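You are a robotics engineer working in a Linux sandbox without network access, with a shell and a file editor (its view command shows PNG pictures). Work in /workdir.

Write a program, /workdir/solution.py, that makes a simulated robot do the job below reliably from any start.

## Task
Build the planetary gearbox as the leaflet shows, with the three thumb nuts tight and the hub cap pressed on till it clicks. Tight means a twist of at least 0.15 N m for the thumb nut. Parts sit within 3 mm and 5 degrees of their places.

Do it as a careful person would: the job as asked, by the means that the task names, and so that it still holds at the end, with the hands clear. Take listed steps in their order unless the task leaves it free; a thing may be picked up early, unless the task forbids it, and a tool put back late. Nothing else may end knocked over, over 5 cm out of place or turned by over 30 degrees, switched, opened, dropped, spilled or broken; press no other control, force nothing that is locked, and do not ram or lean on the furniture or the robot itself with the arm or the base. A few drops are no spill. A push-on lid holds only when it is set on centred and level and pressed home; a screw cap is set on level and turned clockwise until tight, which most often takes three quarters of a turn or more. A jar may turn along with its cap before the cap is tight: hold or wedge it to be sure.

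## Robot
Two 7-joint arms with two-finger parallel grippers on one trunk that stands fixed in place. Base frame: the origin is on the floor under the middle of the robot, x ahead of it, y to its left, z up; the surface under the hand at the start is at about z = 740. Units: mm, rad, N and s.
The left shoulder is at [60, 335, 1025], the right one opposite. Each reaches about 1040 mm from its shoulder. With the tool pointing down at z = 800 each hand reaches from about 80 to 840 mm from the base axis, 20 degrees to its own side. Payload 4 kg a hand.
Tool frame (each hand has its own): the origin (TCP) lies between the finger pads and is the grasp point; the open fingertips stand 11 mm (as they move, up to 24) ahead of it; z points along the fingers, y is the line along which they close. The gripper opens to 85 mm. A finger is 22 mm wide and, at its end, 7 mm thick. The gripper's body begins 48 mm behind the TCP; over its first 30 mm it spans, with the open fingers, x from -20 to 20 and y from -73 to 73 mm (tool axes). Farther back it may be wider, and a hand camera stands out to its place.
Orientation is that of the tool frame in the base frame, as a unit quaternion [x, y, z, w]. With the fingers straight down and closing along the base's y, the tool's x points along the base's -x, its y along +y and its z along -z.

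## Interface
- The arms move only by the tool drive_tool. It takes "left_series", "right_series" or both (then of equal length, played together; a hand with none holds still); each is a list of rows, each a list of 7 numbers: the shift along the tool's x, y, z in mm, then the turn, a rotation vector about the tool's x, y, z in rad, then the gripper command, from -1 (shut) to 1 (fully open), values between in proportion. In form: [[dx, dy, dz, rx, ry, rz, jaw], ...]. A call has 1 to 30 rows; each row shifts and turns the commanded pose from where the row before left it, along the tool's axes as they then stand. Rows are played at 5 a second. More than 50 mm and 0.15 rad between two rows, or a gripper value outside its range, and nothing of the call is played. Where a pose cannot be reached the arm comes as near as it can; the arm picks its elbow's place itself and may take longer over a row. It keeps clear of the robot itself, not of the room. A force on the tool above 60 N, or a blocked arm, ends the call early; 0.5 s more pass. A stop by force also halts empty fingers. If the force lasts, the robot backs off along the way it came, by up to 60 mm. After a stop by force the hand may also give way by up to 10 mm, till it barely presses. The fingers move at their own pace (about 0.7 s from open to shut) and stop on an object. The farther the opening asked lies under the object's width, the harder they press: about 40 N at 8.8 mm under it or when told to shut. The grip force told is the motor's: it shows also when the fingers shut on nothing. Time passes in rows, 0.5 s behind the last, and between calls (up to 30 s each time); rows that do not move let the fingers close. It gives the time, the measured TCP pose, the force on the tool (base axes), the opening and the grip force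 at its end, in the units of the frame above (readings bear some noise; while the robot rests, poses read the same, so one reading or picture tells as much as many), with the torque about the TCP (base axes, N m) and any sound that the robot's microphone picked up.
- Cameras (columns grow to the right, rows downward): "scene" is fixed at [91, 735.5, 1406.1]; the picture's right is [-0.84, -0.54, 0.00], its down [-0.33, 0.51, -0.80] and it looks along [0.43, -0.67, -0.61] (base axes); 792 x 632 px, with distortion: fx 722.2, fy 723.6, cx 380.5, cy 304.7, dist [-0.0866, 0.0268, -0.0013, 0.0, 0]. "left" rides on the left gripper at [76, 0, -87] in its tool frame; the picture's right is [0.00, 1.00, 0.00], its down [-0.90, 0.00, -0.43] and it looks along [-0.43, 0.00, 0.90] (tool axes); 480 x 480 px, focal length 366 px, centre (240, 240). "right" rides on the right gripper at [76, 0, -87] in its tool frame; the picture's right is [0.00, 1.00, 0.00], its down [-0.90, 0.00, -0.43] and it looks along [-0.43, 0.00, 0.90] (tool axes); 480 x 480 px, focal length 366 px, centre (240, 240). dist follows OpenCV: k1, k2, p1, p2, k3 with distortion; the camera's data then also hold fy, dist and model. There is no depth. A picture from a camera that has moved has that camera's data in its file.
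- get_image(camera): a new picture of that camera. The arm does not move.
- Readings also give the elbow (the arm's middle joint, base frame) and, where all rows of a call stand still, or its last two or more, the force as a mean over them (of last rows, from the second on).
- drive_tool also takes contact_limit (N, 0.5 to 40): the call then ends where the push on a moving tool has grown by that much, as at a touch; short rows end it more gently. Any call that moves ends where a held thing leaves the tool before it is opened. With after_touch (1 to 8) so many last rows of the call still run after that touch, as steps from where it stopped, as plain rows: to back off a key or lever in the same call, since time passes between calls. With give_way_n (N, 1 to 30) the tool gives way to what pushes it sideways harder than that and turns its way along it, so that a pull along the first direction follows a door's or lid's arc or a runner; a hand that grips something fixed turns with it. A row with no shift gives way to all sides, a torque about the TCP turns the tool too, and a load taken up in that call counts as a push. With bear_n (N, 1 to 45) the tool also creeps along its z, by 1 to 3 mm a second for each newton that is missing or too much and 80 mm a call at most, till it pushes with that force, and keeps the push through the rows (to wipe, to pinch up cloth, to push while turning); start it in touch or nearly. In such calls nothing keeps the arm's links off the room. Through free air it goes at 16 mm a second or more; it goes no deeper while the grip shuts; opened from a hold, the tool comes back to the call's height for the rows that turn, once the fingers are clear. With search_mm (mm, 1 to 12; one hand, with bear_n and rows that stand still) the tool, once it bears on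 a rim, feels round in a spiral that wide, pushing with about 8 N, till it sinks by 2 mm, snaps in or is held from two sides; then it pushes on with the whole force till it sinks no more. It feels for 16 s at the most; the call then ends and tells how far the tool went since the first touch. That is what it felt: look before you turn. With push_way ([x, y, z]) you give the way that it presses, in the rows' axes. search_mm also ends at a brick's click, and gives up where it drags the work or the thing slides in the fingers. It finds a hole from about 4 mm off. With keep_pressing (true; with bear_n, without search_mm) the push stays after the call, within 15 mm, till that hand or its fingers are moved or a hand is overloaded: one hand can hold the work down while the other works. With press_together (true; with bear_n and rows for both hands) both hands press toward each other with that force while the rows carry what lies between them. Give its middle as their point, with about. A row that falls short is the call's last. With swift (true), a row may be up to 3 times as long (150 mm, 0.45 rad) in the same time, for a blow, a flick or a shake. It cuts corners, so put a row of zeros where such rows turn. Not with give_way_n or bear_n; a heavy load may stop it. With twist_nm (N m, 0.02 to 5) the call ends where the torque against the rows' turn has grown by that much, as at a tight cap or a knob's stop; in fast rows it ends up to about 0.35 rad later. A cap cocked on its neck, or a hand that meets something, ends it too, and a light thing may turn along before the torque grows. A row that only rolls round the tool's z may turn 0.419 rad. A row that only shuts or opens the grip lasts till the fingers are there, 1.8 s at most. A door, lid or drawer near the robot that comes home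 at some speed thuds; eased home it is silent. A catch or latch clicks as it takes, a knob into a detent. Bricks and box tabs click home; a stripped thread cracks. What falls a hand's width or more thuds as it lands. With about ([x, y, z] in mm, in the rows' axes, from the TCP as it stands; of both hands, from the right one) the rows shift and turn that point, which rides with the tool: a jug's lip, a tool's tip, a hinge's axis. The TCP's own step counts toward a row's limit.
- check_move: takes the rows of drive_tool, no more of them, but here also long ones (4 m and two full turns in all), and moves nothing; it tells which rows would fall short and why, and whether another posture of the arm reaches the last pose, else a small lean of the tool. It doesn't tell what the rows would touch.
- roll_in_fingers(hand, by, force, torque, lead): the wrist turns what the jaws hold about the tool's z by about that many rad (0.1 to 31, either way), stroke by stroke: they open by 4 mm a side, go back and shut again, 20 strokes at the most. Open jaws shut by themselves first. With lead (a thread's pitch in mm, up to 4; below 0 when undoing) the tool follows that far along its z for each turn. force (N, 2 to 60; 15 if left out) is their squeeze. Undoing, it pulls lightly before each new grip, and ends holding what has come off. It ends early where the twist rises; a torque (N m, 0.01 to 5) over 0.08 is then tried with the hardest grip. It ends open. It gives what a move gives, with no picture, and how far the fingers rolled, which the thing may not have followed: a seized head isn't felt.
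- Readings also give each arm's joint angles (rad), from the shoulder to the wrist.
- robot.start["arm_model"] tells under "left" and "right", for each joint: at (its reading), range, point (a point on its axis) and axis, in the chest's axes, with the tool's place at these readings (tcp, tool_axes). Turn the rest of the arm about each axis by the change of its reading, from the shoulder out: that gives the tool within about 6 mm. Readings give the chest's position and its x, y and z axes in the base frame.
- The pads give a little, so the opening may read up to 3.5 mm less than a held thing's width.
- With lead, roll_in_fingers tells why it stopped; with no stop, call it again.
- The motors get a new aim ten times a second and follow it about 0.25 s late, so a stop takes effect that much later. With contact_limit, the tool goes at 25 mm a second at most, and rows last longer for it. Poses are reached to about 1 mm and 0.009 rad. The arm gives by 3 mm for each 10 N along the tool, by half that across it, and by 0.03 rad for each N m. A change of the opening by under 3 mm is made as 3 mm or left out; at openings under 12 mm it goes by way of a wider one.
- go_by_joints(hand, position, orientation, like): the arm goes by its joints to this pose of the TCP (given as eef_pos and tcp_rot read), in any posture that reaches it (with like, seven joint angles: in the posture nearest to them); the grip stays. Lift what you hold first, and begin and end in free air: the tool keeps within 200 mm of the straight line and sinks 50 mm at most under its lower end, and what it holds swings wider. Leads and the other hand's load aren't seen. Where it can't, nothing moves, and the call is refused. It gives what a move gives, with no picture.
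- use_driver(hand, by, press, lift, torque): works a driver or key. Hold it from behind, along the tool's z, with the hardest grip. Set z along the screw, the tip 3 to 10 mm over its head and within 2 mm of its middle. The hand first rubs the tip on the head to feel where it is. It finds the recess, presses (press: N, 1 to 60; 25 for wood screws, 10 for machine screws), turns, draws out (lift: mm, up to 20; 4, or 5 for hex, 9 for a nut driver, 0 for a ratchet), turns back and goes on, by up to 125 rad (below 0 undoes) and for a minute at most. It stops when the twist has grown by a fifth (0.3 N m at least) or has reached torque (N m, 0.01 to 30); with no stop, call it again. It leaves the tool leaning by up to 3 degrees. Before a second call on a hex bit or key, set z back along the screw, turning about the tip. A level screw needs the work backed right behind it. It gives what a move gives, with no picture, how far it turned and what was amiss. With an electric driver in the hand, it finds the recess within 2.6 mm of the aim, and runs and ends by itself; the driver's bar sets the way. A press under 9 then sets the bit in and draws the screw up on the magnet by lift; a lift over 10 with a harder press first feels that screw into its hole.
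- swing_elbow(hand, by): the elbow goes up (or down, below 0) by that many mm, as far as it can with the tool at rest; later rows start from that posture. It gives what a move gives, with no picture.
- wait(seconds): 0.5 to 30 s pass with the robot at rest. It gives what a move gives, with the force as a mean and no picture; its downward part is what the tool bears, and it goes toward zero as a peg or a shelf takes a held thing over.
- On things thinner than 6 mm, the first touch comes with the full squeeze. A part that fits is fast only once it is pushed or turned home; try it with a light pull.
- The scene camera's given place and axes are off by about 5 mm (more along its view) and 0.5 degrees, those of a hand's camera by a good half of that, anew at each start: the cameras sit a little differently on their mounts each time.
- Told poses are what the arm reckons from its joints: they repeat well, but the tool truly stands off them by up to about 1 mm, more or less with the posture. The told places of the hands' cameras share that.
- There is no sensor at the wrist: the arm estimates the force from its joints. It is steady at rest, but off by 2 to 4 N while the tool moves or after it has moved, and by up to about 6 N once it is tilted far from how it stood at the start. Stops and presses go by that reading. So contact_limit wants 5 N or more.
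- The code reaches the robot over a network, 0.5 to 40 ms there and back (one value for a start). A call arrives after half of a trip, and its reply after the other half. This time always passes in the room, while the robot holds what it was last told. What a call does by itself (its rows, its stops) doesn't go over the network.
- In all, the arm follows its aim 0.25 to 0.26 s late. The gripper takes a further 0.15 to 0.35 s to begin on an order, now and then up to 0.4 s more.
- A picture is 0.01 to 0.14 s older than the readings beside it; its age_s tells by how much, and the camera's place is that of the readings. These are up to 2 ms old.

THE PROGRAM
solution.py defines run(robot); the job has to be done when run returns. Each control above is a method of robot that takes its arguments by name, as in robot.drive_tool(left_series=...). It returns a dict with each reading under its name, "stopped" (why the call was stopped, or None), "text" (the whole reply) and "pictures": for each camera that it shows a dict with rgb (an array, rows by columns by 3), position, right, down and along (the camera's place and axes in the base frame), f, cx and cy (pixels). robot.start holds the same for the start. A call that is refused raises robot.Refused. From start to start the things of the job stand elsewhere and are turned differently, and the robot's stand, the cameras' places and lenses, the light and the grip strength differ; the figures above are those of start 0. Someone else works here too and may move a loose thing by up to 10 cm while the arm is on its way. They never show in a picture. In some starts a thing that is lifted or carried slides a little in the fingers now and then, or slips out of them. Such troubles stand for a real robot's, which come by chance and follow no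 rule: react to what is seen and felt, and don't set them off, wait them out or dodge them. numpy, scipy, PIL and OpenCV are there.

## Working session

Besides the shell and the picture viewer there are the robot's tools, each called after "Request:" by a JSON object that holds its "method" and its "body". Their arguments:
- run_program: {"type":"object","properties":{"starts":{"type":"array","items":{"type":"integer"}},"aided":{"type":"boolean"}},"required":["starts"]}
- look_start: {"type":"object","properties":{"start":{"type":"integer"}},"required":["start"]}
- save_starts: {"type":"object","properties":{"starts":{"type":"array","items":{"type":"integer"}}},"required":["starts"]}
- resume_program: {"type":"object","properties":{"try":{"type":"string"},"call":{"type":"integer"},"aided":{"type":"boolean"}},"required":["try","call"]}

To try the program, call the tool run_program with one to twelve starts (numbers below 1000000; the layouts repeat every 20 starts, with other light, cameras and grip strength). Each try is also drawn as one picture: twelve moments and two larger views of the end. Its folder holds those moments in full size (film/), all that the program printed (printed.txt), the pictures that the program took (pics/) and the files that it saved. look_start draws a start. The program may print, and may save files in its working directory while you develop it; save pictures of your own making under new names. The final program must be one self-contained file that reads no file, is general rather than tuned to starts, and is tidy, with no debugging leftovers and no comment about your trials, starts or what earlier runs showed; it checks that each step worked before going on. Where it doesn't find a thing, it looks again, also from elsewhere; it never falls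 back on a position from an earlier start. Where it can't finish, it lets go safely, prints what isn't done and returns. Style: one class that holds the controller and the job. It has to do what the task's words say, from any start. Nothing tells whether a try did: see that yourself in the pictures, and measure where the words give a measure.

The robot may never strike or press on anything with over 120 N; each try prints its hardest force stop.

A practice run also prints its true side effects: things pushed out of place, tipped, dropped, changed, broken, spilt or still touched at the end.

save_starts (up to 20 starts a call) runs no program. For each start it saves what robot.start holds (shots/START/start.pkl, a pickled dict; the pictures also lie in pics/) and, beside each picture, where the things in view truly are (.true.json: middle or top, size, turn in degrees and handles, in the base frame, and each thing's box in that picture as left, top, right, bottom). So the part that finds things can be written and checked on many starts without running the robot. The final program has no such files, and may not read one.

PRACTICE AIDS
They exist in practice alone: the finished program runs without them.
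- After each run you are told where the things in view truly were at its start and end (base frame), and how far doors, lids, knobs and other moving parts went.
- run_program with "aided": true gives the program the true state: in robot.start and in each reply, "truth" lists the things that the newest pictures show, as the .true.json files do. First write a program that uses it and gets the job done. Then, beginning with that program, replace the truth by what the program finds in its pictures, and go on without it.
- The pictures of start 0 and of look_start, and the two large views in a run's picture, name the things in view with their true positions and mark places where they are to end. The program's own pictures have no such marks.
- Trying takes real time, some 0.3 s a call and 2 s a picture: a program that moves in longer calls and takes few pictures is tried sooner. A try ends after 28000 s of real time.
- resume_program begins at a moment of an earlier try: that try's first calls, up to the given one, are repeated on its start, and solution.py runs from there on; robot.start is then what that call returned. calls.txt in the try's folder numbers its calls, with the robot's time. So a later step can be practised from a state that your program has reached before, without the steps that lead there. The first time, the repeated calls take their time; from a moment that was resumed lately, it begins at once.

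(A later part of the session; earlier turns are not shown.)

```bash
cd /workdir && cat dev/d_move.py dev/j_job.py dev/z_tail.py
```

```text
    # ------------------------------------------------------------------ moving

    def tool(self, hand):
        return self.pose(self.reading[hand + "_eef_pos"], Rotation.from_quat(self.reading[hand + "_tcp_rot"]).as_matrix())

    def width(self, hand):
        return self.reading[hand + "_width"]

    def upright(self, hand, position, turn=0.0):
        """The tool pointing down, turned by so much from the wrist's usual place."""
        return self.pose(position) @ self.spin(SIDE[hand] * np.pi / 2 + turn) @ DOWN

    def wrist_turn(self, hand, tools):
        """The tool's rotation vector from the wrist's usual place."""
        return self.rotvec(tools @ self.upright(hand, (0, 0, 0)).T)

    @staticmethod
    def shoulder(hand):
        return np.array(SHOULDER) * (1, SIDE[hand], 1)

    @staticmethod
    def wrist(tools):
        return tools[..., :3, 3] - WRIST_BEHIND_TCP * tools[..., :3, 2]

    def strain(self, hand, tools):
        """How hard each pose is for the arm: near 0 when easy, 10 at the end of its reach or close to a wall."""
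        x, y, z = np.moveaxis(self.wrist(tools) - self.shoulder(hand), -1, 0)
        far, heading = np.sqrt(x ** 2 + y ** 2 + z ** 2), np.arctan2(y, x)
        cosine = (far ** 2 + FOREARM ** 2 - UPPER_ARM ** 2) / (2 * far * FOREARM)
        slope = np.arcsin(z / far) - np.arccos(np.clip(cosine, -1, 1))
        forearm = np.stack([np.cos(slope) * np.cos(heading), np.cos(slope) * np.sin(heading), np.sin(slope)], -1)
        bend = np.arccos((forearm * tools[..., :3, 2]).sum(-1))
        turn, across = self.wrist_turn(hand, tools)[..., 2], -SIDE[hand] * tools[..., 1, 3]
        to_wall = self.table_ends[hand] - np.maximum(SIDE[hand] * self.wrist(tools)[..., 1], -across)
        limits = [(far - 695) / 35, (280 - far) / 36, (bend - 1.7) / 0.28, (0.6 - bend) / 0.4, (240 - to_wall) / 150,
                  (-0.9 - SIDE[hand] * (turn - heading)) / 0.5, (np.abs(turn) - 2.0) / 0.9, (across - 80) / 160, 0 * far]
        return 10 * np.max(limits, axis=0) ** 3 + 0.15 * np.abs(turn) + across.clip(-100) / 200 + 0.5

    def path(self, hand, start, goal, step, turn_step=0.145):
        """Poses on the straight way to the goal, turning through the wrist's usual place."""
        turns = self.wrist_turn(hand, np.array([start, goal]))
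        shift = goal[:3, 3] - start[:3, 3]
        count = max(1, int(np.ceil(max(np.linalg.norm(shift) / step, np.linalg.norm(turns[1] - turns[0]) / turn_step))))
        usual = self.upright(hand, (0, 0, 0))
        return [self.pose(start[:3, 3] + shift * s, turns[0] + (turns[1] - turns[0]) * s) @ usual
                for s in np.arange(1, count + 1) / count]

    def rows(self, hand, poses):
        jaw = float(np.clip(self.opening[hand] / 42.5 - 1, -1, 1))
        steps = [np.linalg.inv(a) @ b for a, b in zip([self.aim[hand]] + poses, poses)]
        return {hand + "_series": [np.r_[s[:3, 3], self.rotvec(s), jaw].round(6).tolist() for s in steps]}

    def within_reach(self, hand, *goals):
        """Whether the arm can go through these poses."""
        self.park(OTHER[hand])
        poses = [self.aim[hand]]
        for goal in goals:
            poses += self.path(hand, poses[-1], goal, 400, 1.0)
        return "fall short" not in self.robot.check_move(**self.rows(hand, poses[1:]))["text"]

    def drive(self, hand, poses, **options):
        """Plays one row for each pose. Returns why the call stopped early, or None."""
        self.reading = self.robot.drive_tool(**self.rows(hand, poses), **options)
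        self.aim[hand] = poses[-1]
        self.clicked |= "snap" in str(self.reading.get("heard"))
        return self.reading["stopped"]

    def move(self, hand, *goals, step=45.0, opening=None, rest=0, **options):
        """Drives through the goals in straight lines. Returns why it stopped early, or None."""
        if opening is not None:
            self.opening[hand] = opening
        poses = [self.aim[hand]]
        for goal in goals:
            poses += self.path(hand, poses[-1], goal, step)
        poses = poses[1:] + [poses[-1]] * rest
        for first in range(0, len(poses), 30):
            stopped = self.drive(hand, poses[first:first + 30], **options)
            there, aim = self.tool(hand), self.aim[hand]
            if stopped and "is now the measured one" in stopped:
                self.aim[hand] = there
            elif options and (stopped or "bear_n" in options):
                self.aim[hand] = self.pose(there[:3, 2] * ((there - aim)[:3, 3] @ there[:3, 2])) @ aim
            elif stopped or self.apart(there, aim) > 7:
                self.aim[hand], stopped = there, stopped or "the pose was not reached"
            self.check_hold(hand)
            if stopped:
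                return stopped
        return None

    def steer(self, hand, goal, within=0.35, **options):
        """Drives to the goal in free air and takes out what the readings say is left."""
        return self.move(hand, goal, rest=1, **options) or self.settle(hand, within)

    def settle(self, hand, within):
        """Corrects the commanded pose till the tool stands on it, to within so many mm sideways."""
        goal = self.aim[hand]
        for _ in range(3):
            off = np.linalg.inv(goal) @ self.tool(hand)
            if np.linalg.norm(off[:2, 3]) < within and abs(off[2, 3]) < 1.2:
                break
            self.aim[hand] = goal @ self.pose(0.7 * off[:3, 3], 0.7 * self.rotvec(off))
            stopped = self.move(hand, goal, rest=1)
            if stopped:
                return stopped
        return None

    def lifted(self, tool, height):
        return self.pose((0, 0, height)) @ tool

    def backed(self, tool, distance):
        return tool @ self.pose((0, 0, -distance))

    def rise(self, hand, tool):
        """How far this pose has to rise for the hand and its load to clear the things on the table."""
        points = self.hand_points(0, 0)
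        if self.held and self.held.hand == hand:
            points = np.vstack([points, self.carry(self.held.pose, np.vstack(self.models[self.held.name].hulls))])
        tallest = max([TABLE + 52] + [TABLE + pose[2, 3] + self.models[name].height for name, pose in self.built])
        return tallest + 12 - self.carry(tool, points)[:, 2].min()

    def travel(self, hand, goal, **options):
        """Goes to the goal by way of a safe height. Returns why it could not, or None."""
        ends = (self.aim[hand], goal)
        height = max(tool[2, 3] + self.rise(hand, tool) for tool in [ends[0]] + self.path(hand, *ends, np.inf, 0.3))
        ways = [self.lifted(end, height - end[2, 3]) for end in ends if height > end[2, 3] + 1]
        return self.move(hand, *ways, goal, **options)

    def raise_elbow(self, hand):
        """Swings the elbow back up if it has drifted to one side, where it could meet a wall."""
        side = np.cross(UP, self.wrist(self.tool(hand)) - self.shoulder(hand))
        if abs((self.reading[hand + "_elbow"] - self.shoulder(hand)) @ side) > 70 * np.linalg.norm(side):
            with suppress(self.robot.Refused):
                self.reading = self.robot.swing_elbow(hand=hand, by=250)

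    def resting_pose(self, hand):
        return self.upright(hand, (400, SIDE[hand] * 390, 1000))

    def set_posture(self, hand):
        """Brings the arm to its resting place by its joints, with the elbow up."""
        spot = self.resting_pose(hand)
        self.move(hand, self.lifted(self.aim[hand], max(930 - self.aim[hand][2, 3], 0)))
        for _ in range(2):
            try:
                self.reading = self.robot.go_by_joints(
                    hand=hand, position=spot[:3, 3].tolist(), like=RESTING_JOINTS,
                    orientation=Rotation.from_matrix(spot[:3, :3]).as_quat().tolist())
                self.aim[hand] = self.tool(hand)
                return
            except self.robot.Refused:
                self.move(hand, spot)

    def park(self, hand):
        spot = self.resting_pose(hand)
        if np.linalg.norm((self.aim[hand] - spot)[:3, 3]) > 10:
            self.raise_elbow(hand)
            if self.travel(hand, spot, opening=85):
                self.set_posture(hand)

    def reach(self, hand, goal, **options):
        """Travels to the goal, from a fresh posture if need be. Returns whether it got there."""
        self.park(OTHER[hand])
        self.working = hand
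        self.raise_elbow(hand)
        options.update(step=30 if self.held else 45, rest=1)
        if self.travel(hand, goal, **options):
            self.set_posture(hand)
            if self.travel(hand, goal, **options):
                return False
        return not self.settle(hand, 1.8)

    def look(self, hand):
        """Takes a picture with the hand at rest in free air."""
        picture = self.robot.get_image(camera=hand)["pictures"][hand]
        axes = Rotation.from_matrix(np.array([picture["right"], picture["down"], picture["along"]]).T).as_matrix()
        tool = self.pose(self.reading[hand + "_eef_pos"], axes @ self.nominal_mount[:3, :3].T)
        return self.make_view(hand, picture, tool, self.width(hand))

    def look_at(self, hand, place, offset, turn=0.0):
        """Takes a picture with the place at this offset from the TCP, in the tool's axes.

        The tool points down, or leans as far as the arm needs it to.
        """
        def leaning(angle):
            tool = self.pose(place, angle * axis / np.linalg.norm(axis)) @ self.upright(hand, (0, 0, 0), turn)
            tool = tool @ self.pose(-np.array(offset))
            points = self.carry(tool, self.hand_points(0, 85))
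            return self.lifted(tool, np.clip((heights[self.cells(points)] + 15 - points[:, 2]).max(), 0, 80))

        axis, heights = np.cross(UP, place - self.shoulder(hand)), self.heights()
        angles = np.arange(-0.32, 0.33, 0.08)
        tools = np.array([leaning(angle) for angle in angles])
        self.reach(hand, tools[(self.strain(hand, tools) + 25 * np.abs(angles)).argmin()], opening=85)
        return self.look(hand)

    def nearer_hand(self, place):
        """The hand that best points down on this place; the one at work, if it does about as well."""
        return min(SIDE, key=lambda hand: self.strain(hand, self.upright(hand, place)) + 2 * (hand != self.working))

    # ------------------------------------------------------------------ the job

    def look_round(self):
        """Finds the plate, learns on it how each camera sits, and maps the table."""
        for hand in SIDE:
            self.set_posture(hand)
        self.find_plate()
        close, wide = {}, {}
        for hand in (self.working, OTHER[self.working]):
            close[hand], wide[hand] = self.calibrate(hand), self.overview(hand)
        wood, seen = self.wood_map([view for hand in SIDE for view in close[hand] + wide[hand]])
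        self.chart_table(wood, seen)
        self.sightings = self.note_sightings(wide["left"]) + self.note_sightings(wide["right"])
        self.boards = [self.find_board(hand, wide[hand]).pose for hand in SIDE]
        self.chart_ground(wood)
        for hand in SIDE:
            self.survey(wide[hand])

    def free_hand(self):
        """Lifts the working hand clear, and sets down on the table what it holds. Returns where, or None."""
        hand, place = self.working, None
        try:
            if not self.held and 5 < self.width(hand) < 77:
                self.move(hand, opening=self.width(hand) + 8, rest=1)
            self.move(hand, self.lifted(self.aim[hand], max(self.rise(hand, self.aim[hand]), 0)), step=6)
            if self.held:
                name = self.held.name
                goal, _ = self.set_down(hand, name, self.held.pose)
                self.put_down(hand, goal)
                place = self.middle_of(name, goal)
        except Setback as setback:
            print(setback)
            self.let_go(hand, self.width(hand) + 10)
        return place

    def bring(self, part, seat):
        """Brings the part to its seat, or first to a better place. Returns where to look for it if it is not seated."""
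        try:
            plan = self.choose_plan(part, seat)
            if not self.pick(plan.part, plan.hold):
                return self.middle_of(part.name, part.pose)
            if plan.seats:
                self.insert(plan.hold.hand, seat)
            else:
                self.put_down(plan.hold.hand, plan.goal)
            return self.middle_of(part.name, plan.goal)
        except Setback as setback:
            print(setback)
            below = self.tool(self.working)[:3, 3] * (1, 1, 0) + BOARD_TOP * UP
            place = self.free_hand()
            return below if place is None else place

    def install(self, seat):
        """Finds a part for this seat and fits it."""
        count, earlier = len(self.built), self.gearbox_views(seat.name)
        part = self.locate(seat.name)
        self.bad_grasps = []
        for _ in range(TRIES):
            place = self.bring(part, seat)
            part = self.review(seat)
            if len(self.built) > count:
                return
            part = (self.find_fallen(seat.name, earlier) or part or self.inspect(seat.name, place, 45)
                    or self.locate(seat.name))
        raise Unfinished(f"a {seat.name} could not be fitted")

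    def fasten(self, seat):
        """Tightens a nut or presses the cap home. Returns whether that is done and the part is still seen there."""
        count, fast = len(self.built), True
        try:
            (self.screw_down if seat.name == "nut" else self.snap_cap)(seat)
        except Setback as setback:
            print(setback)
            self.free_hand()
            fast = False
        self.built.pop()
        self.review(seat)
        return fast and len(self.built) == count

    def do_step(self, number):
        """Does one step of the leaflet. Returns whether its part is fast where it has to be."""
        seat = LEAFLET[number]
        for _ in range(3):
            if len(self.built) == number:
                self.clicked = False
                self.install(seat)
            if seat.name not in ("nut", "cap") or self.fasten(seat):
                return True
        if len(self.built) == number:
            raise Unfinished(f"a {seat.name} does not stay in its place")
        return False

    def withdraw(self):
        """Lets go of everything and takes both hands back to where they began."""
        self.free_hand()
        for hand in (self.working, OTHER[self.working]):
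            self.travel(hand, self.upright(hand, self.robot.start[hand + "_eef_pos"]), opening=85)

    def build(self):
        """Works through the leaflet, and ends with the hands clear."""
        undone = []
        try:
            self.look_round()
            for number, seat in enumerate(LEAFLET):
                if not self.do_step(number):
                    undone.append(f"a {seat.name} is not known to be fast")
        except Exception as trouble:  # whatever it is, the hands still have to let go and withdraw
            print(trouble)
        undone += [f"a {seat.name} is not fitted" for seat in LEAFLET[len(self.built):]]
        print("Not done: " + "; ".join(undone) if undone else "The gearbox is built.")
        self.withdraw()


def run(robot):
    GearboxBuilder(robot).build()
```

```bash
cd /workdir && cat dev/b_geom.py dev/c_fit.py dev/h_place.py
```

```text
    # ------------------------------------------------------------------ geometry

    @staticmethod
    def pose(shift=(0, 0, 0), turn=(0, 0, 0)):
        """The pose with this origin and this rotation (a vector or a matrix)."""
        turn = np.asarray(turn, float)
        out = np.eye(4)
        out[:3, :3] = turn if turn.ndim == 2 else cv2.Rodrigues(turn)[0]
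        out[:3, 3] = shift
        return out

    @classmethod
    def spin(cls, angle):
        return cls.pose(turn=(0, 0, angle))

    @staticmethod
    def rotvec(matrix):
        return Rotation.from_matrix(matrix[..., :3, :3]).as_rotvec()

    @classmethod
    def apart(cls, a, b):
        """How far two poses lie apart, with a turn counted at a lever of 100 mm."""
        between = np.linalg.inv(a) @ b
        return np.linalg.norm(between[:3, 3]) + 100 * np.linalg.norm(cls.rotvec(between))

    @staticmethod
    def beside(a, b):
        """How far two places lie apart as seen from above."""
        return np.linalg.norm(a[..., :2] - b[..., :2], axis=-1)

    @staticmethod
    def carry(pose, points):
        return np.asarray(points, float) @ pose[:3, :3].T + pose[:3, 3]

    @staticmethod
    def carry_all(poses, points):
        return points @ np.swapaxes(poses[:, :3, :3], 1, 2) + poses[:, None, :3, 3]

    @staticmethod
    def corners(low, high):
        return np.array(np.meshgrid(*zip(low, high))).reshape(3, -1).T

    @staticmethod
    def wrap(angle, period=2 * np.pi):
        return (angle + period / 2) % period - period / 2

    @staticmethod
    def tilt(pose):
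        return np.arccos(np.clip(pose[2, 2], -1, 1))

    @staticmethod
    def yaw(pose):
        return np.arctan2(pose[1, 0] - pose[0, 1], pose[0, 0] + pose[1, 1])

    @staticmethod
    def polygon(outline):
        """The corners of a radius or of a Lobed outline."""
        if isinstance(outline, Lobed):
            angle = np.radians([a + 360 * k / outline.count
                                for k in range(outline.count) for a, _ in outline.corners])
            radius = np.tile([r for _, r in outline.corners], outline.count)
        else:
            angle, radius = np.linspace(0, 2 * np.pi, 72, endpoint=False), outline
        return np.c_[radius * np.cos(angle), radius * np.sin(angle)]

    @classmethod
    def along_outline(cls, outline, gap):
        """Evenly spaced points on an outline, and its direction there."""
        corners = cls.polygon(outline)
        sides = np.roll(corners, -1, 0) - corners
        length = np.linalg.norm(sides, axis=1)
        ends = np.cumsum(length)
        count = max(12, int(ends[-1] / gap))
        at = (np.arange(count) + 0.5) * ends[-1] / count
        k = np.searchsorted(ends, at)
        way = sides[k] / length[k, None]
        return corners[k] + way * (at - ends[k] + length[k])[:, None], way

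    @classmethod
    def radii(cls, outline):
        """An outline's radius for each whole degree from -180 to 180."""
        points, _ = cls.along_outline(outline or 1e-3, 0.1)
        return np.interp(np.arange(-180, 181), np.degrees(np.arctan2(points[:, 1], points[:, 0])),
                         np.linalg.norm(points, axis=1), period=360)

    @classmethod
    def model(cls, shape):
        """What the camera can see of a shape: points on its edges, and its solids."""
        rims = [Rim(z, s.outer, s.x, s.y) for s in shape.solids
                for z, key in ((s.foot, "f"), (s.top, "t")) if key in s.edges]
        points, ways = [], []
        for rim in rims + list(shape.rims):
            xy, way = cls.along_outline(rim.outline, shape.gap)
            points.append(np.c_[xy + (rim.x, rim.y), np.full(len(xy), rim.z)])
            ways.append(np.c_[way, np.zeros(len(xy))])
        hulls = []
        for s in shape.solids:
            xy = cls.along_outline(s.outer, 4.0)[0] + (s.x, s.y)
            hulls.append(np.vstack([np.c_[xy, np.full(len(xy), z)] for z in (s.foot, s.top)]))
        height = max(s.top for s in shape.solids)
        return SimpleNamespace(
            shape=shape, points=np.vstack(points), ways=np.vstack(ways), hulls=hulls,
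            tables=[(s, cls.radii(s.outer), cls.radii(s.inner)) for s in shape.solids],
            height=height, middle=np.array([0, 0, height / 2]),
            radius=max(np.linalg.norm(h[:, :2], axis=1).max() for h in hulls))

    # ------------------------------------------------------------------ fitting shapes to pictures

    @staticmethod
    def best(fits):
        return max(fits, key=lambda fit: fit.support)

    def make_view(self, hand, picture, tool, width):
        """A picture with the hand's state, its colour slopes and its hues."""
        rgb = cv2.GaussianBlur(picture["rgb"].astype(np.float32), (0, 0), 0.7)
        mixed = rgb @ np.float32([[1 / 3, 0.8, 0.4], [1 / 3, -0.8, 0.4], [1 / 3, 0, -0.8]])
        level = cv2.GaussianBlur(mixed[..., 0], (0, 0), 3)[..., None] + 40
        slopes = [cv2.Scharr(mixed, cv2.CV_32F, *way) / (32 * level) for way in ((1, 0), (0, 1))]
        logs = np.log(rgb + 6)
        return SimpleNamespace(
            hand=hand, tool=tool, width=width, focal=picture["f"], slopes=slopes, light=mixed[..., 0],
            centre=np.array([picture["cx"], picture["cy"]]) - 0.5, hue=logs[..., :2] - logs[..., 1:])

    def camera(self, view):
        return view.tool @ self.mount[view.hand]

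    def project(self, view, points):
        camera = self.camera(view)
        local = (points - camera[:3, 3]) @ camera[:3, :3]
        return view.centre + view.focal * local[..., :2] / np.maximum(local[..., 2:], 1.0)

    def ray(self, view, pixel):
        """The camera's place and the unit direction through a pixel."""
        camera = self.camera(view)
        way = camera[:3, :3] @ np.r_[(pixel - view.centre) / view.focal, 1]
        return camera[:3, 3], way / np.linalg.norm(way)

    def on_level(self, view, pixel, z):
        eye, way = self.ray(view, pixel)
        return eye + way * (z - eye[2]) / way[2]

    @staticmethod
    def tip(width):
        """How far the fingertips stand ahead of the TCP at this opening."""
        return float(np.interp(width, *FINGER_REACH))

    def finger_boxes(self, width):
        """Low and high corners of boxes round the finger on the tool's +y side."""
        tip, half = self.tip(width), width / 2
        return [((-11, half, tip - 38), (11, half + 7, tip)),
                ((-9, half + 7, tip - 38), (9, half + 13, tip - 7)),
                ((-19, max(half - 6, 0), -80), (19, max(half + 30, 45), tip - 36))]

    def behind_fingers(self, view, points, margin):
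        to_tool = np.linalg.inv(view.tool)
        eye = self.mount[view.hand][:3, 3]
        way = self.carry(to_tool, points) - eye + 1e-9
        hidden = np.zeros(len(points), bool)
        for low, high in self.finger_boxes(view.width):
            for side in ((1, 1, 1), (1, -1, 1)):
                a = ((np.array(low) - margin) * side - eye) / way
                b = ((np.array(high) + margin) * side - eye) / way
                hidden |= np.minimum(a, b).max(1) < np.minimum(np.maximum(a, b).min(1), 1)
        return hidden

    @staticmethod
    def behind_solids(model, points, eye):
        """Which points a shape hides from the eye, all in the shape's frame."""
        way = eye - points
        way = way / np.linalg.norm(way, axis=1, keepdims=True) + 1e-9
        hidden = np.zeros(len(points), bool)
        flat = (way[:, :2] ** 2).sum(1)
        for solid, outer, inner in model.tables:
            offset = points[:, :2] - (solid.x, solid.y)
            nearest = -(offset * way[:, :2]).sum(1) / flat
            half = np.sqrt(np.maximum(nearest ** 2 - ((offset ** 2).sum(1) - outer.max() ** 2) / flat, 0))
            levels = (np.array([[solid.foot + 0.1], [solid.top - 0.1]]) - points[:, 2]) / way[:, 2]
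            first = np.maximum(np.maximum(levels.min(0), nearest - half), 0.4)
            last = np.minimum(levels.max(0), nearest + half)
            k = np.flatnonzero((last > first) & ~hidden)
            at = first[k, None] + (last - first)[k, None] * np.linspace(0, 1, 7)
            x, y = offset[k, :1] + way[k, :1] * at, offset[k, 1:] + way[k, 1:2] * at
            radius, degree = np.hypot(x, y), (np.degrees(np.arctan2(y, x)) + 180.5).astype(int)
            hidden[k] = ((radius < outer[degree] - 0.12) & (radius > inner[degree] + 0.12)).any(1)
        return hidden

    def visible_edges(self, model, pose, view, others):
        """Edge points and directions, in the shape's frame, that this view should show."""
        eye = self.camera(view)[:3, 3]
        own_eye = self.carry(np.linalg.inv(pose), eye)
        points, ways = [model.points], [model.ways]
        for solid, outer, _ in model.tables:
            to_eye = own_eye[:2] - (solid.x, solid.y)
            radius = np.percentile(outer, 85)
            if "s" in solid.edges and np.linalg.norm(to_eye) > 1.5 * radius:
                z = np.arange(solid.foot + 0.5, solid.top, model.shape.gap)
                for side in (-1, 1):
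                    angle = np.arctan2(to_eye[1], to_eye[0]) + side * np.arccos(radius / np.linalg.norm(to_eye))
                    foot = (solid.x + radius * np.cos(angle), solid.y + radius * np.sin(angle), 0)
                    points.append(foot + np.outer(z, UP))
                    ways.append(np.tile(UP, (len(z), 1)))
        points, ways = np.vstack(points), np.vstack(ways)
        world = self.carry(pose, points)
        pixels = self.project(view, world)
        seen = ((pixels > 4) & (pixels < 2 * view.centre - 4)).all(1)
        seen &= ~self.behind_solids(model, points, own_eye) & ~self.behind_fingers(view, world, 0.5)
        for name, at in others:
            back = np.linalg.inv(at)
            seen &= ~self.behind_solids(self.models[name], self.carry(back, world), self.carry(back, eye))
        return points[seen], ways[seen]

    def match_edges(self, view, points, ways, reach):
        """For each edge point the way across the edge in the picture, how many pixels that way
        the picture's edge lies, and how well that is supported (0 to 1)."""
        pixels = self.project(view, points)
        along = self.project(view, points + 0.1 * ways) - pixels
        along /= np.linalg.norm(along, axis=1, keepdims=True) + 1e-9
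        across = along[:, ::-1] * (1, -1)
        step = 0.5 if reach < 3 else 1.0
        offsets = np.arange(-round(2 * reach / step) - 1, round(2 * reach / step) + 2) * step
        grid = (pixels[:, None] + across[:, None] * offsets[:, None]).astype(np.float32)
        dx, dy = (cv2.remap(slope, grid, None, cv2.INTER_CUBIC) for slope in view.slopes)
        nx, ny = across[:, None, :1].astype(np.float32), across[:, None, 1:].astype(np.float32)
        slope = np.sqrt(((dx * nx + dy * ny) ** 2).sum(2))
        askew = np.sqrt(((dy * nx - dx * ny) ** 2).sum(2))[:, 1:-1]
        before, peak, after = slope[:, :-2], slope[:, 1:-1], slope[:, 2:]
        found = offsets[1:-1] + step * 0.5 * (after - before) / np.maximum(2 * peak - before - after, 1e-6)
        strength = np.maximum(peak - askew, 0) * ((peak >= before) & (peak > after))
        support = strength / (strength + FAINT_EDGE) * np.exp(-0.5 * (found / reach) ** 2)
        best = np.arange(len(pixels)), support.argmax(1)
        return pixels, across, np.where(support[best] > 0, found[best], 0), support[best]

    def fit(self, name, pose, views, slack, reaches=(5, 3, 2, 1.5, 1, 1), others=(), frame=None):
        """Moves a shape till its edges lie on those of the pictures.

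        slack is how far the given pose may be off: three shifts and three turns, in the axes of
        frame. Returns the pose, the mean support of its edges and the number of edge points.
        """
        model, start = self.models[name], pose
        axes = np.eye(3) if frame is None else frame[:3, :3]
        stiffness = np.diag(1 / np.square(slack))
        support = np.zeros(0)
        for turn, reach in enumerate(tuple(reaches) + (1,)):
            if turn % 2 == 0:
                edges = [(view, *self.visible_edges(model, pose, view, others)) for view in views]
            middle = self.carry(pose, model.middle)
            rows, misses, supports = [], [], []
            for view, points, ways in edges:
                if len(points):
                    world, camera = self.carry(pose, points), self.camera(view)
                    pixels, across, miss, weight = self.match_edges(view, world, ways @ pose[:3, :3].T, reach)
                    lean = ((pixels - view.centre) * across).sum(1) / view.focal
                    depth = (world - camera[:3, 3]) @ camera[:3, 2]
                    pull = np.c_[across, -lean] @ camera[:3, :3].T * (view.focal / depth)[:, None]
                    rows.append(np.c_[pull @ axes, np.cross(world - middle, pull) @ axes])
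                    misses.append(miss)
                    supports.append(weight)
            if not rows:
                return Fit(start, 0.0, 0)
            rows, misses, support = np.vstack(rows), np.concatenate(misses), np.concatenate(supports)
            if turn == len(reaches):
                break
            gone = np.r_[(middle - self.carry(start, model.middle)) @ axes, self.rotvec(pose @ np.linalg.inv(start)) @ axes]
            weighted = rows.T * support / (reach + 1) ** 2
            change = np.linalg.solve(weighted @ rows + stiffness, weighted @ misses - stiffness @ gone)
            pose = self.pose(middle + axes @ change[:3], axes @ change[3:]) @ self.pose(-middle) @ pose
        return Fit(pose, float(support.mean()), len(support))


    # ------------------------------------------------------------------ fitting parts

    def phase(self, seat):
        """How the part has to be turned on the plate to mesh with those that are there."""
        gears = [(np.arctan2(pose[1, 3], pose[0, 3]), self.yaw(pose)) for name, pose in self.built if name == "planet"]
        sun = next((self.yaw(pose) for name, pose in self.built if name == "sun"), 0.0)
        if seat.name == "planet":
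            return 2 * np.arctan2(seat.y, seat.x) - sun + np.pi / 12
        if seat.name == "ring":
            return np.angle(sum(np.exp(36j * (at + (turn - at) / 3 + np.pi / 36)) for at, turn in gears)) / 36
        return 0.0

    def placing(self, hand, seat, held):
        """The best of the poses in the plate's frame that seat the part, and its cost."""
        count = {"planet": 12, "spider": 3}.get(seat.name, 36)
        phase = self.phase(seat)
        targets = np.array([self.pose((seat.x, seat.y, seat.z), (0, 0, phase + 2 * np.pi * k / count)) for k in range(count)])
        tools = targets @ np.linalg.inv(held)
        across = tools[:, :2, 3] if GRIPS[seat.name].middle else tools[:, :2, 1]
        askew = self.wrap(np.degrees(np.arctan2(across[:, 1], across[:, 0])) - seat.across, seat.period or 1)
        world = self.plate @ tools
        body = self.hand_points(20, 20)
        costs = (askew / 12) ** 2 + self.strain(hand, self.lifted(world, max(HOVER - seat.z, 10))) + self.crowding(world, body[body[:, 2] < -45])
        return targets[costs.argmin()], costs.min()

    def track_plate(self, view, others=()):
        """Brings the plate's pose up to date as this view has it. Returns whether it was seen."""
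        others = self.gearbox()[1:] + list(others)
        fit = self.fit("plate", self.plate, [view], (1.5, 1.5, 0.7, 0.002, 0.002, 0.01), (4, 3, 2, 1.5, 1, 1), others)
        if fit.support < 0.55:
            wide = self.fit("plate", self.plate, [view], (6, 6, 0.7, 0.002, 0.002, 0.08), (14, 10, 7, 5, 3, 2, 1.5, 1, 1), others)
            fit = max(fit, wide, key=lambda f: f.support)
        if fit.support > SEEN + 0.05:
            self.plate = fit.pose
        return fit.support > SEEN + 0.05

    def gap(self, hand, target):
        """How far the held part still stands above its seat."""
        return (self.tool(hand) @ self.held.pose - self.plate @ target)[2, 3]

    def over(self, target, z):
        """The tool's pose with the held part's foot at this height over the plate's underside."""
        return self.lifted(self.plate @ target @ np.linalg.inv(self.held.pose), z - target[2, 3])

    def sight(self, hand, seat, target):
        """Measures the held part and the plate in one picture. Returns the part's target."""
        view = self.look(hand)
        self.measure_held(view)
        if not self.track_plate(view, [(seat.name, view.tool @ self.held.pose)]):
            raise Setback("the plate is not where it was")
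        if seat.name not in ("planet", "ring", "spider"):
            target = target @ self.spin(self.yaw(np.linalg.inv(self.plate @ target) @ view.tool @ self.held.pose))
        return target

    def lower(self, hand, seat, target):
        """Lowers the held part till it touches, slowly where it enters and where it ends."""
        levels = np.r_[np.arange(seat.entry + 1, seat.entry - 5, -1.5), seat.z + np.arange(7.5, -4, -1.5)]
        levels = np.unique(levels[levels < seat.z + self.gap(hand, target)].round(1))[::-1]
        self.move(hand, *(self.over(target, z) for z in levels), step=4, contact_limit=self.touch_limit(hand))

    def wriggle(self, hand, seat, target):
        """Turns a toothed part under a light push till it drops in."""
        stuck = self.gap(hand, target)
        for angle in WRIGGLES.get(seat.name, ()):
            target = target @ self.spin(angle)
            self.move(hand, self.over(target, seat.z + self.gap(hand, target)), rest=2, bear_n=6)
            if self.gap(hand, target) < stuck - 2.5:
                return self.lower(hand, seat, target)

    def insert(self, hand, seat):
        """Brings the held part to its seat and leaves it there."""
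        target, _ = self.placing(hand, seat, self.held.pose)
        if seat.name == "nut":
            target = target @ self.spin(self.stroke_start(hand, seat) - self.wrist_turn(hand, self.over(target, HOVER))[2])
        if not self.reach(hand, self.over(target, max(HOVER, seat.entry + 10))):
            raise Setback("the gearbox is out of reach")
        for attempt, nudge in enumerate(NUDGES):
            target = self.sight(hand, seat, target)
            aim = self.pose(self.plate[:3, :3].T @ self.tool(hand)[:3, :3] @ (*nudge, 0)) @ target
            if not attempt:
                self.move(hand, self.over(aim, max(HOVER - 6, seat.entry + 3)))
            self.steer(hand, self.over(aim, seat.entry + 3), step=5, contact_limit=self.touch_limit(hand))
            self.lower(hand, seat, aim)
            if self.gap(hand, target) > seat.play and (attempt or seat.name == "wheel"):
                self.wriggle(hand, seat, aim)
            if self.gap(hand, target) < seat.play and self.gap(hand, self.sight(hand, seat, target)) < seat.play + 0.7:
                break
            self.move(hand, self.lifted(self.aim[hand], seat.entry + 5 - seat.z - self.gap(hand, target)), step=5, rest=1)
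        else:
            raise Setback(f"the {seat.name} does not go home")
        width, self.held = self.held.width, None
        if seat.name == "nut":
            self.stroke(hand, STROKE)
        self.let_go(hand, width + 8)

    def view_seat(self, seat):
        """A picture of the gearbox from above this seat. The plate is found anew if it has moved."""
        for _ in range(3):
            place = self.carry(self.plate, (seat.x, seat.y, seat.z))
            hand = self.nearer_hand(place + 95 * UP)
            turn = np.clip(self.wrist_turn(hand, self.aim[hand])[2], -1.2, 1.2)
            view = self.look_at(hand, place, (-10, 0, 95), turn)
            if self.track_plate(view):
                return view
            self.find_plate()
        raise Unfinished("the plate could not be measured")

    def follow_gears(self, view):
        """Notes how the sun and the planets are turned."""
        for k, (name, pose) in enumerate(self.built):
            if name in ("sun", "planet"):
                others = self.gearbox()
                _, at = others.pop(k + 1)
                fit = max((self.fit(name, at @ self.spin(a), [view], (0.3, 0.3, 0.3, 0.003, 0.003, 0.1), (3, 2, 1.5, 1), others)
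                           for a in (0, -0.17, 0.17)), key=lambda f: f.support)
                self.built[k] = name, self.pose(pose[:3, 3], (0, 0, self.yaw(np.linalg.inv(self.plate) @ fit.pose)))

    def review(self, seat):
        """Looks whether the part sits in its seat, and notes it as built if so. Returns it if it is stuck above."""
        def support(fit):
            if seat.name != "spacer":
                return fit.support
            top = self.carry(fit.pose, np.c_[self.polygon(5.8), np.full(72, 18)])
            column, row = self.project(view, top).round().astype(int).clip(0, len(view.light) - 1).T
            return fit.support * min(self.mask(view, "grey")[row, column].mean() / 0.7, 1) ** 2

        view = self.view_seat(seat)
        turns = (0,) if seat.name == "spider" else self.turns(seat.name)
        fits = [self.fit(seat.name, self.plate @ self.pose((seat.x, seat.y, z), (0, 0, self.phase(seat) + turn)), [view],
                         (0.5, 0.5, 2, 0.03, 0.03, 0.1), (3, 2, 1.5, 1, 1), self.gearbox())
                for z in np.arange(seat.z, seat.entry + 4, 3.5) for turn in turns]
        best = max(fits, key=support)
        seated = max((f for f in fits if f.pose[2, 3] - self.plate[2, 3] < seat.z + seat.play + 0.5), key=support, default=None)
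        if seated and support(seated) > max(SEEN, 0.85 * support(best)):
            self.built.append((seat.name, self.pose((seat.x, seat.y, seat.z), (0, 0, self.yaw(np.linalg.inv(self.plate) @ seated.pose)))))
            best = None
        self.follow_gears(view)
        if best and support(best) > SEEN + 0.1:
            return Part(seat.name, best.pose, best.support, view.hand)
        return None
```

```bash
cd /workdir; ls runs | tail -20; for r in runs/031_* runs/032_*; do echo $r; grep -v "nut v" $r/trace.txt | cut -c1-260 | head -50; done
```

```text
026_start17
026_start4
026_start6
026_start9
027_start11
027_start14
027_start15
027_start2
027_start5
027_start7
028_start22
028_start24
028_start30
028_start36
028_start38
028_start39
029_start38
030_start38
031_start38
032_start30
runs/031_start38
  SIDE told 18.3 idle 0.012 slip 0.050 net 0.038 [-0.03, 0.03, -0.01, 0.01, 0.01, 0.06, 0.07, 0.02, 0.04, -0.04, 0.0, -0.02] [0.04, 0.1, 0.01, 0.06, 0.02, 0.05, 0.01, 0.1, 0.03, 0.06, 0.03, 0.09]
  TRUE light (28.0, (527.0, -5.0, -93.0))
  SIDE told 32.8 idle -0.046 slip 0.118 net 0.163 [-0.01, -0.06, -0.05, -0.11, -0.13, -0.02, -0.04, 0.01, -0.03, -0.08, 0.0, -0.03] [0.02, 0.13, 0.21, 0.24, 0.1, 0.15, 0.03, 0.06, 0.14, 0.03, 0.09, 0.21]
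  TRUE hard (21.0, (527.0, -5.0, -93.0))
  SIDE told 33.2 idle -0.020 slip 0.125 net 0.145 [-0.02, 0.0, -0.04, 0.04, -0.08, 0.0, -0.09, -0.04, 0.05, -0.04, -0.02, 0.0] [0.15, 0.02, 0.16, 0.19, 0.05, 0.17, 0.22, 0.07, 0.07, 0.1, 0.07, 0.23]
  TRUE hard (18.0, (527.0, -5.0, -93.0))
  AXIAL told 33.4 0.0:2.0 0.0:5.1 0.0:6.6 -0.1:9.7 -0.1:11.2 -0.2:14.1 -0.8:14.6 -2.7:14.9 -4.0:15.1 -5.8:15.8
  plate v7 [ 2.52 -0.91 -0.06] [-0.   -0.03 -0.29] True
  AXIAL told 32.9 -0.1:3.3 -0.1:4.7 -0.1:7.7 -0.1:9.4 -0.1:12.5 -0.2:13.9 -0.4:15.2 -2.9:16.2 -4.3:16.6 -5.3:16.2
  plate v8 [ 2.16 -0.16 -0.01] [-0.01 -0.03 -0.36] True
  pressed [-6.4, -3.8, 45.4] Q 0.01 [-0.88  0.48 -0.75] [ -5.41  -3.48 -31.85]
  tighten [0.12, 0.09, 0.18] Q after -0.08
  TRUE press (15.0, (532.0, -6.0, -94.0))
  pressed [-6.5, -4.6, 44.8] Q 0.05 [-0.83  0.19 -0.84] [ -5.44  -3.49 -32.01]
  tighten [0.17, 0.14, 0.13] Q after -0.06
  TRUE press (15.0, (533.0, -6.0, -94.0))
== end call 744 t907 real 219
runs/032_start30
  run_down left idle -0.04 n 10 plate moved [-0.19  1.13] 0.0
  SIDE told 15.8 idle -0.128 slip 0.045 net 0.172 [-0.15, -0.1, -0.12, -0.14] [-0.02, 0.01, 0.07, 0.12]
  SIDE told 15.6 idle -0.045 slip -0.025 net 0.020 [-0.06, -0.03] [-0.04, -0.01]
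[{'name': 'thumb nut', 'centre': [655.0, 60.0, 790.0], 'size': [25.0, 25.0, 14.0], 'yaw': 34.0, 'tilt': 0, 'foot_top_z': [783.0, 797.0]}] [{'name': 'gearbox plate', 'centre': [643.0, 26.0, 766.0], 'size': [156.0, 156.0, 52.0], 'yaw': -19.0, 'tilt': 0, 'foot_to
  TRUE light (53.0, (643.0, 26.0, -19.0))
== light call 632 t881 real 192
  yaws 5.5 [7.3 7.2 8.9 8.3 7.7 8.  8.2 7.8 8.2 7.5 8.8 7.8 8.4 8.5]
  yaws 20 [7.8 7.9 7.8 7.9 7.9 8.  8.2 8.2 7.5 6.9 7.4 7.5 7.5 7.6]
  SIDE told 28.8 idle -0.095 slip 0.103 net 0.198 [-0.2, -0.07, -0.07, -0.07, -0.07, -0.09] [0.18, 0.03, 0.09, 0.07, -0.02, 0.27]
  TRUE hard (43.0, (643.0, 26.0, -19.0))
  AXIAL told 29.4 0.0:2.0 0.0:4.7 0.0:6.2 0.0:8.9 0.0:10.4 0.0:13.1 0.0:14.5 -0.3:16.7 -1.4:16.5 -2.6:16.7 -3.6:17.6 -4.6:17.7
  plate v44 [-0.05  2.01  0.1 ] [-0.02  0.01 -0.38] True
     [l[-1.2  0.8] a[-0.9  0.2] F[-9.  4. 43.] Q-0.18] [l[-1.  1.] a[-0.1 -1.9] F[-7.  1. 44.] Q0.12] [l[-0.9  1.1] a[ 0.  -3.9] F[-4. -1. 40.] Q0.19] [l[-1.3  1.3] a[-0.6 -5.8] F[-3. -5. 39.] Q0.21]
  TRUE {} (43.0, (643.0, 28.0, -19.0))
     [l[-0.3  0.3] a[-0.2 -0.3] F[-5.  5. 42.] Q-0.06] [l[-0.3  0. ] a[1. 1.] F[-3.  6. 40.] Q-0.24] [l[-0.3 -0.2] a[1.4 2.1] F[-2.  5. 41.] Q-0.41] [l[-0. -0.] a[1.  2.6] F[-4.  8. 43.] Q-0.18] [l[ 0.1 -0.2] a[0.4 2.5] F[-4.  9. 43.] Q-0.04]
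     [l[-0.3  0.1] a[-0.6 -0.5] F[-7.  4. 40.] Q-0.06] [l[-0.3  0. ] a[-0.4 -0.6] F[-7.  3. 42.] Q-0.03] [l[-0.2  0.2] a[-0.3 -0.4] F[-6.  3. 40.] Q0.0] [l[0.1 0.1] a[ 0.  -0.4] F[-7.  3. 41.] Q-0.13] [l[-0.  -0.1] a[ 0.1 -0.4] F[-6.  3. 40.] Q-0.12]
  SIDE told 15.6 idle -0.153 slip -0.017 net 0.137 [-0.11, -0.21, -0.14] [-0.15, -0.05, 0.15]
  TRUE reseated (52.0, (644.0, 28.0, -19.0))
     [l[-0.1  0.1] a[-0.6  0.3] F[-8.  5. 45.] Q0.01] [l[-0.3  0.2] a[-0.5 -0.3] F[-10.   3.  45.] Q0.29] [l[-0.2  0.2] a[ 0.4 -1.7] F[-8.  2. 42.] Q0.17] [l[-0.2  0.2] a[ 0.8 -3. ] F[-6.  0. 40.] Q0.0] [l[-0.1  0.4] a[ 0.  -3.9] F[-4. -3. 39.] Q0.13]
  TRUE {'level': 0.6} (42.0, (644.0, 28.0, -19.0))
     [l[-0.2  0.3] a[0.3 0.3] F[-8.  6. 43.] Q-0.17] [l[-0.2 -0.1] a[0.4 0.4] F[-4.  6. 43.] Q-0.34] [l[-0.  -0.1] a[0.4 0.6] F[-7.  4. 44.] Q-0.17] [l[-0.1  0.2] a[0.2 0.7] F[-6.  4. 44.] Q-0.28] [l[-0. -0.] a[0.1 0.7] F[-6.  5. 44.] Q-0.1]
     [l[-0.3  0.1] a[-0.4 -0.5] F[-7.  7. 42.] Q-0.1] [l[-0.5  0.1] a[-0.2 -0.6] F[-4.  4. 40.] Q-0.16] [l[-0.   0.3] a[ 0.1 -0.7] F[-6.  4. 42.] Q-0.08] [l[-0.  -0.1] a[ 0.3 -0.9] F[-6.  3. 41.] Q-0.13] [l[-0.  0.] a[ 0.6 -0.8] F[-8.  4. 42.] Q-0.1]
  SIDE told 15.5 idle -0.063 slip -0.047 net 0.017 [-0.11, 0.01, -0.09] [-0.04, -0.05, -0.05]
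  TRUE reseated (55.0, (644.0, 28.0, -20.0))
     [l[-0.4  0. ] a[0.2 0. ] F[-6.  4. 42.] Q-0.05] [l[0.1 0.1] a[-0.  -0.2] F[-6.  2. 42.] Q0.12] [l[-0.1  0.1] a[-0.  -0.7] F[-7.  2. 42.] Q0.16] [l[-0.1  0.1] a[-0.  -1.3] F[-6.  1. 42.] Q0.16] [l[-0.1  0.2] a[-0.3 -1.6] F[-6.  1. 42.] Q0.12]
  TRUE {'level': 0.6, 'roll': -1.57} (43.0, (644.0, 28.0, -20.0))
     [l[-0.2  0.3] a[0.2 0.2] F[-6.  4. 43.] Q-0.14] [l[-0.2  0.1] a[1.5 1.3] F[-4.  5. 41.] Q-0.25] [l[-0.2 -0.1] a[1.4 1.7] F[-2.  4. 40.] Q-0.37] [l[ 0.  -0.1] a[1. 2.] F[-5.  6. 40.] Q-0.24] [l[-0.2 -0.1] a[0.5 2.4] F[-4.  7. 41.] Q-0.04]
     [l[-0.2 -0. ] a[-0.1  0.1] F[-9.  3. 44.] Q-0.13] [l[-0.1  0.1] a[ 0. -0.] F[-9.  4. 43.] Q-0.26] [l[ 0.1 -0.2] a[ 0.1 -0.1] F[-9.  5. 43.] Q-0.05] [l[-0.1  0.1] a[ 0.2 -0. ] F[-10.   5.  42.] Q0.01] [l[-0.1  0. ] a[ 0.3 -0. ] F[-9.  4. 43.] Q-0.03]
  SIDE told 16.0 idle -0.077 slip -0.060 net 0.017 [-0.11, -0.05, -0.07] [-0.14, 0.04, -0.08]
  TRUE reseated (52.0, (644.0, 28.0, -20.0))
     [l[-1.2  0.2] a[-0.3  0.6] F[-8.  4. 44.] Q-0.08] [l[-1.3  0.6] a[-1. -1.] F[-9.  3. 44.] Q0.02] [l[-1.1  0.5] a[-2.  -2.7] F[-8.  1. 43.] Q0.1] [l[-1.3  0.7] a[-3.3 -3.2] F[-12.  -2.  43.] Q0.22]
  TRUE {'roll': -1.57} (49.0, (644.0, 28.0, -20.0))
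     [l[-0.6  0. ] a[-0.6  0.1] F[-6.  4. 42.] Q0.01] [l[-0.1 -0.1] a[0.  0.2] F[-6.  4. 42.] Q-0.28] [l[-0.   0.5] a[0.1 0.2] F[-7.  3. 43.] Q-0.15] [l[ 0.  -0.1] a[0.1 0. ] F[-5.  2. 41.] Q-0.17] [l[-0.2  0.3] a[0.1 0.1] F[-6.  3. 43.] Q-0.03]
     [l[-0.2  0.1] a[-0.6  0. ] F[-7.  4. 42.] Q-0.01] [l[-0.1  0.2] a[-0.4 -0.1] F[-8.  3. 41.] Q-0.28] [l[-0.   0.3] a[-0.2 -0.1] F[-6.  4. 41.] Q-0.03] [l[-0.1  0.1] a[-0.  -0.1] F[-7.  3. 41.] Q-0.12] [l[ 0.1 -0. ] a[ 0.2 -0.2] F[-6.  4. 41.] Q-0.16]
  SIDE told 16.2 idle -0.093 slip -0.063 net 0.030 [-0.07, -0.03, -0.18] [-0.1, -0.03, -0.06]
  TRUE reseated (55.0, (645.0, 28.0, -21.0))
     [l[-0.1  0.1] a[-0.5  0.7] F[-10.   8.  44.] Q-0.13] [l[-0.2  0.1] a[ 0.7 -0.4] F[-12.   6.  44.] Q0.03] [l[-0.1  0.3] a[ 1.3 -1.5] F[-11.   4.  44.] Q0.1] [l[-0.3  0.5] a[ 1.2 -3.6] F[-6. -0. 41.] Q0.06] [l[-0.3  0.4] a[ 0.5 -5.5] F[-2. -5. 38.] Q0.14] [
  TRUE {'level': 0.6, 'steps': 10, 'hold': 0.5, 'stop': 6} (43.0, (645.0, 28.0, -21.0))
     [l[-0.2  0.2] a[0.7 0.1] F[-7.  5. 41.] Q-0.14] [l[-0.2  0.1] a[1.4 0.9] F[-7.  4. 42.] Q-0.33] [l[-0.2 -0.2] a[1.4 1.7] F[-5.  5. 42.] Q-0.1] [l[-0.   0.1] a[1.  2.1] F[-5.  8. 41.] Q-0.14] [l[ 0.2 -0.2] a[0.9 2.1] F[-6.  7. 41.] Q-0.21]
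     [l[-0.3  0. ] a[ 0.5 -0.4] F[-6.  5. 43.] Q-0.11] [l[-0.1  0.2] a[ 0.7 -0.3] F[-6.  4. 42.] Q-0.15] [l[-0.1  0. ] a[ 0.9 -0.2] F[-7.  5. 40.] Q-0.1] [l[ 0.1 -0.1] a[ 1.1 -0. ] F[-8.  2. 41.] Q-0.08] [l[-0.2  0. ] a[1.1 0.5] F[-6.  4. 40.] Q0.02]
  SIDE told 16.7 idle -0.090 slip -0.043 net 0.047 [-0.04, -0.04, -0.19] [-0.17, -0.02, 0.06]
  TRUE reseated (52.0, (645.0, 29.0, -21.0))
== end call 1075 t1343 real 804
```

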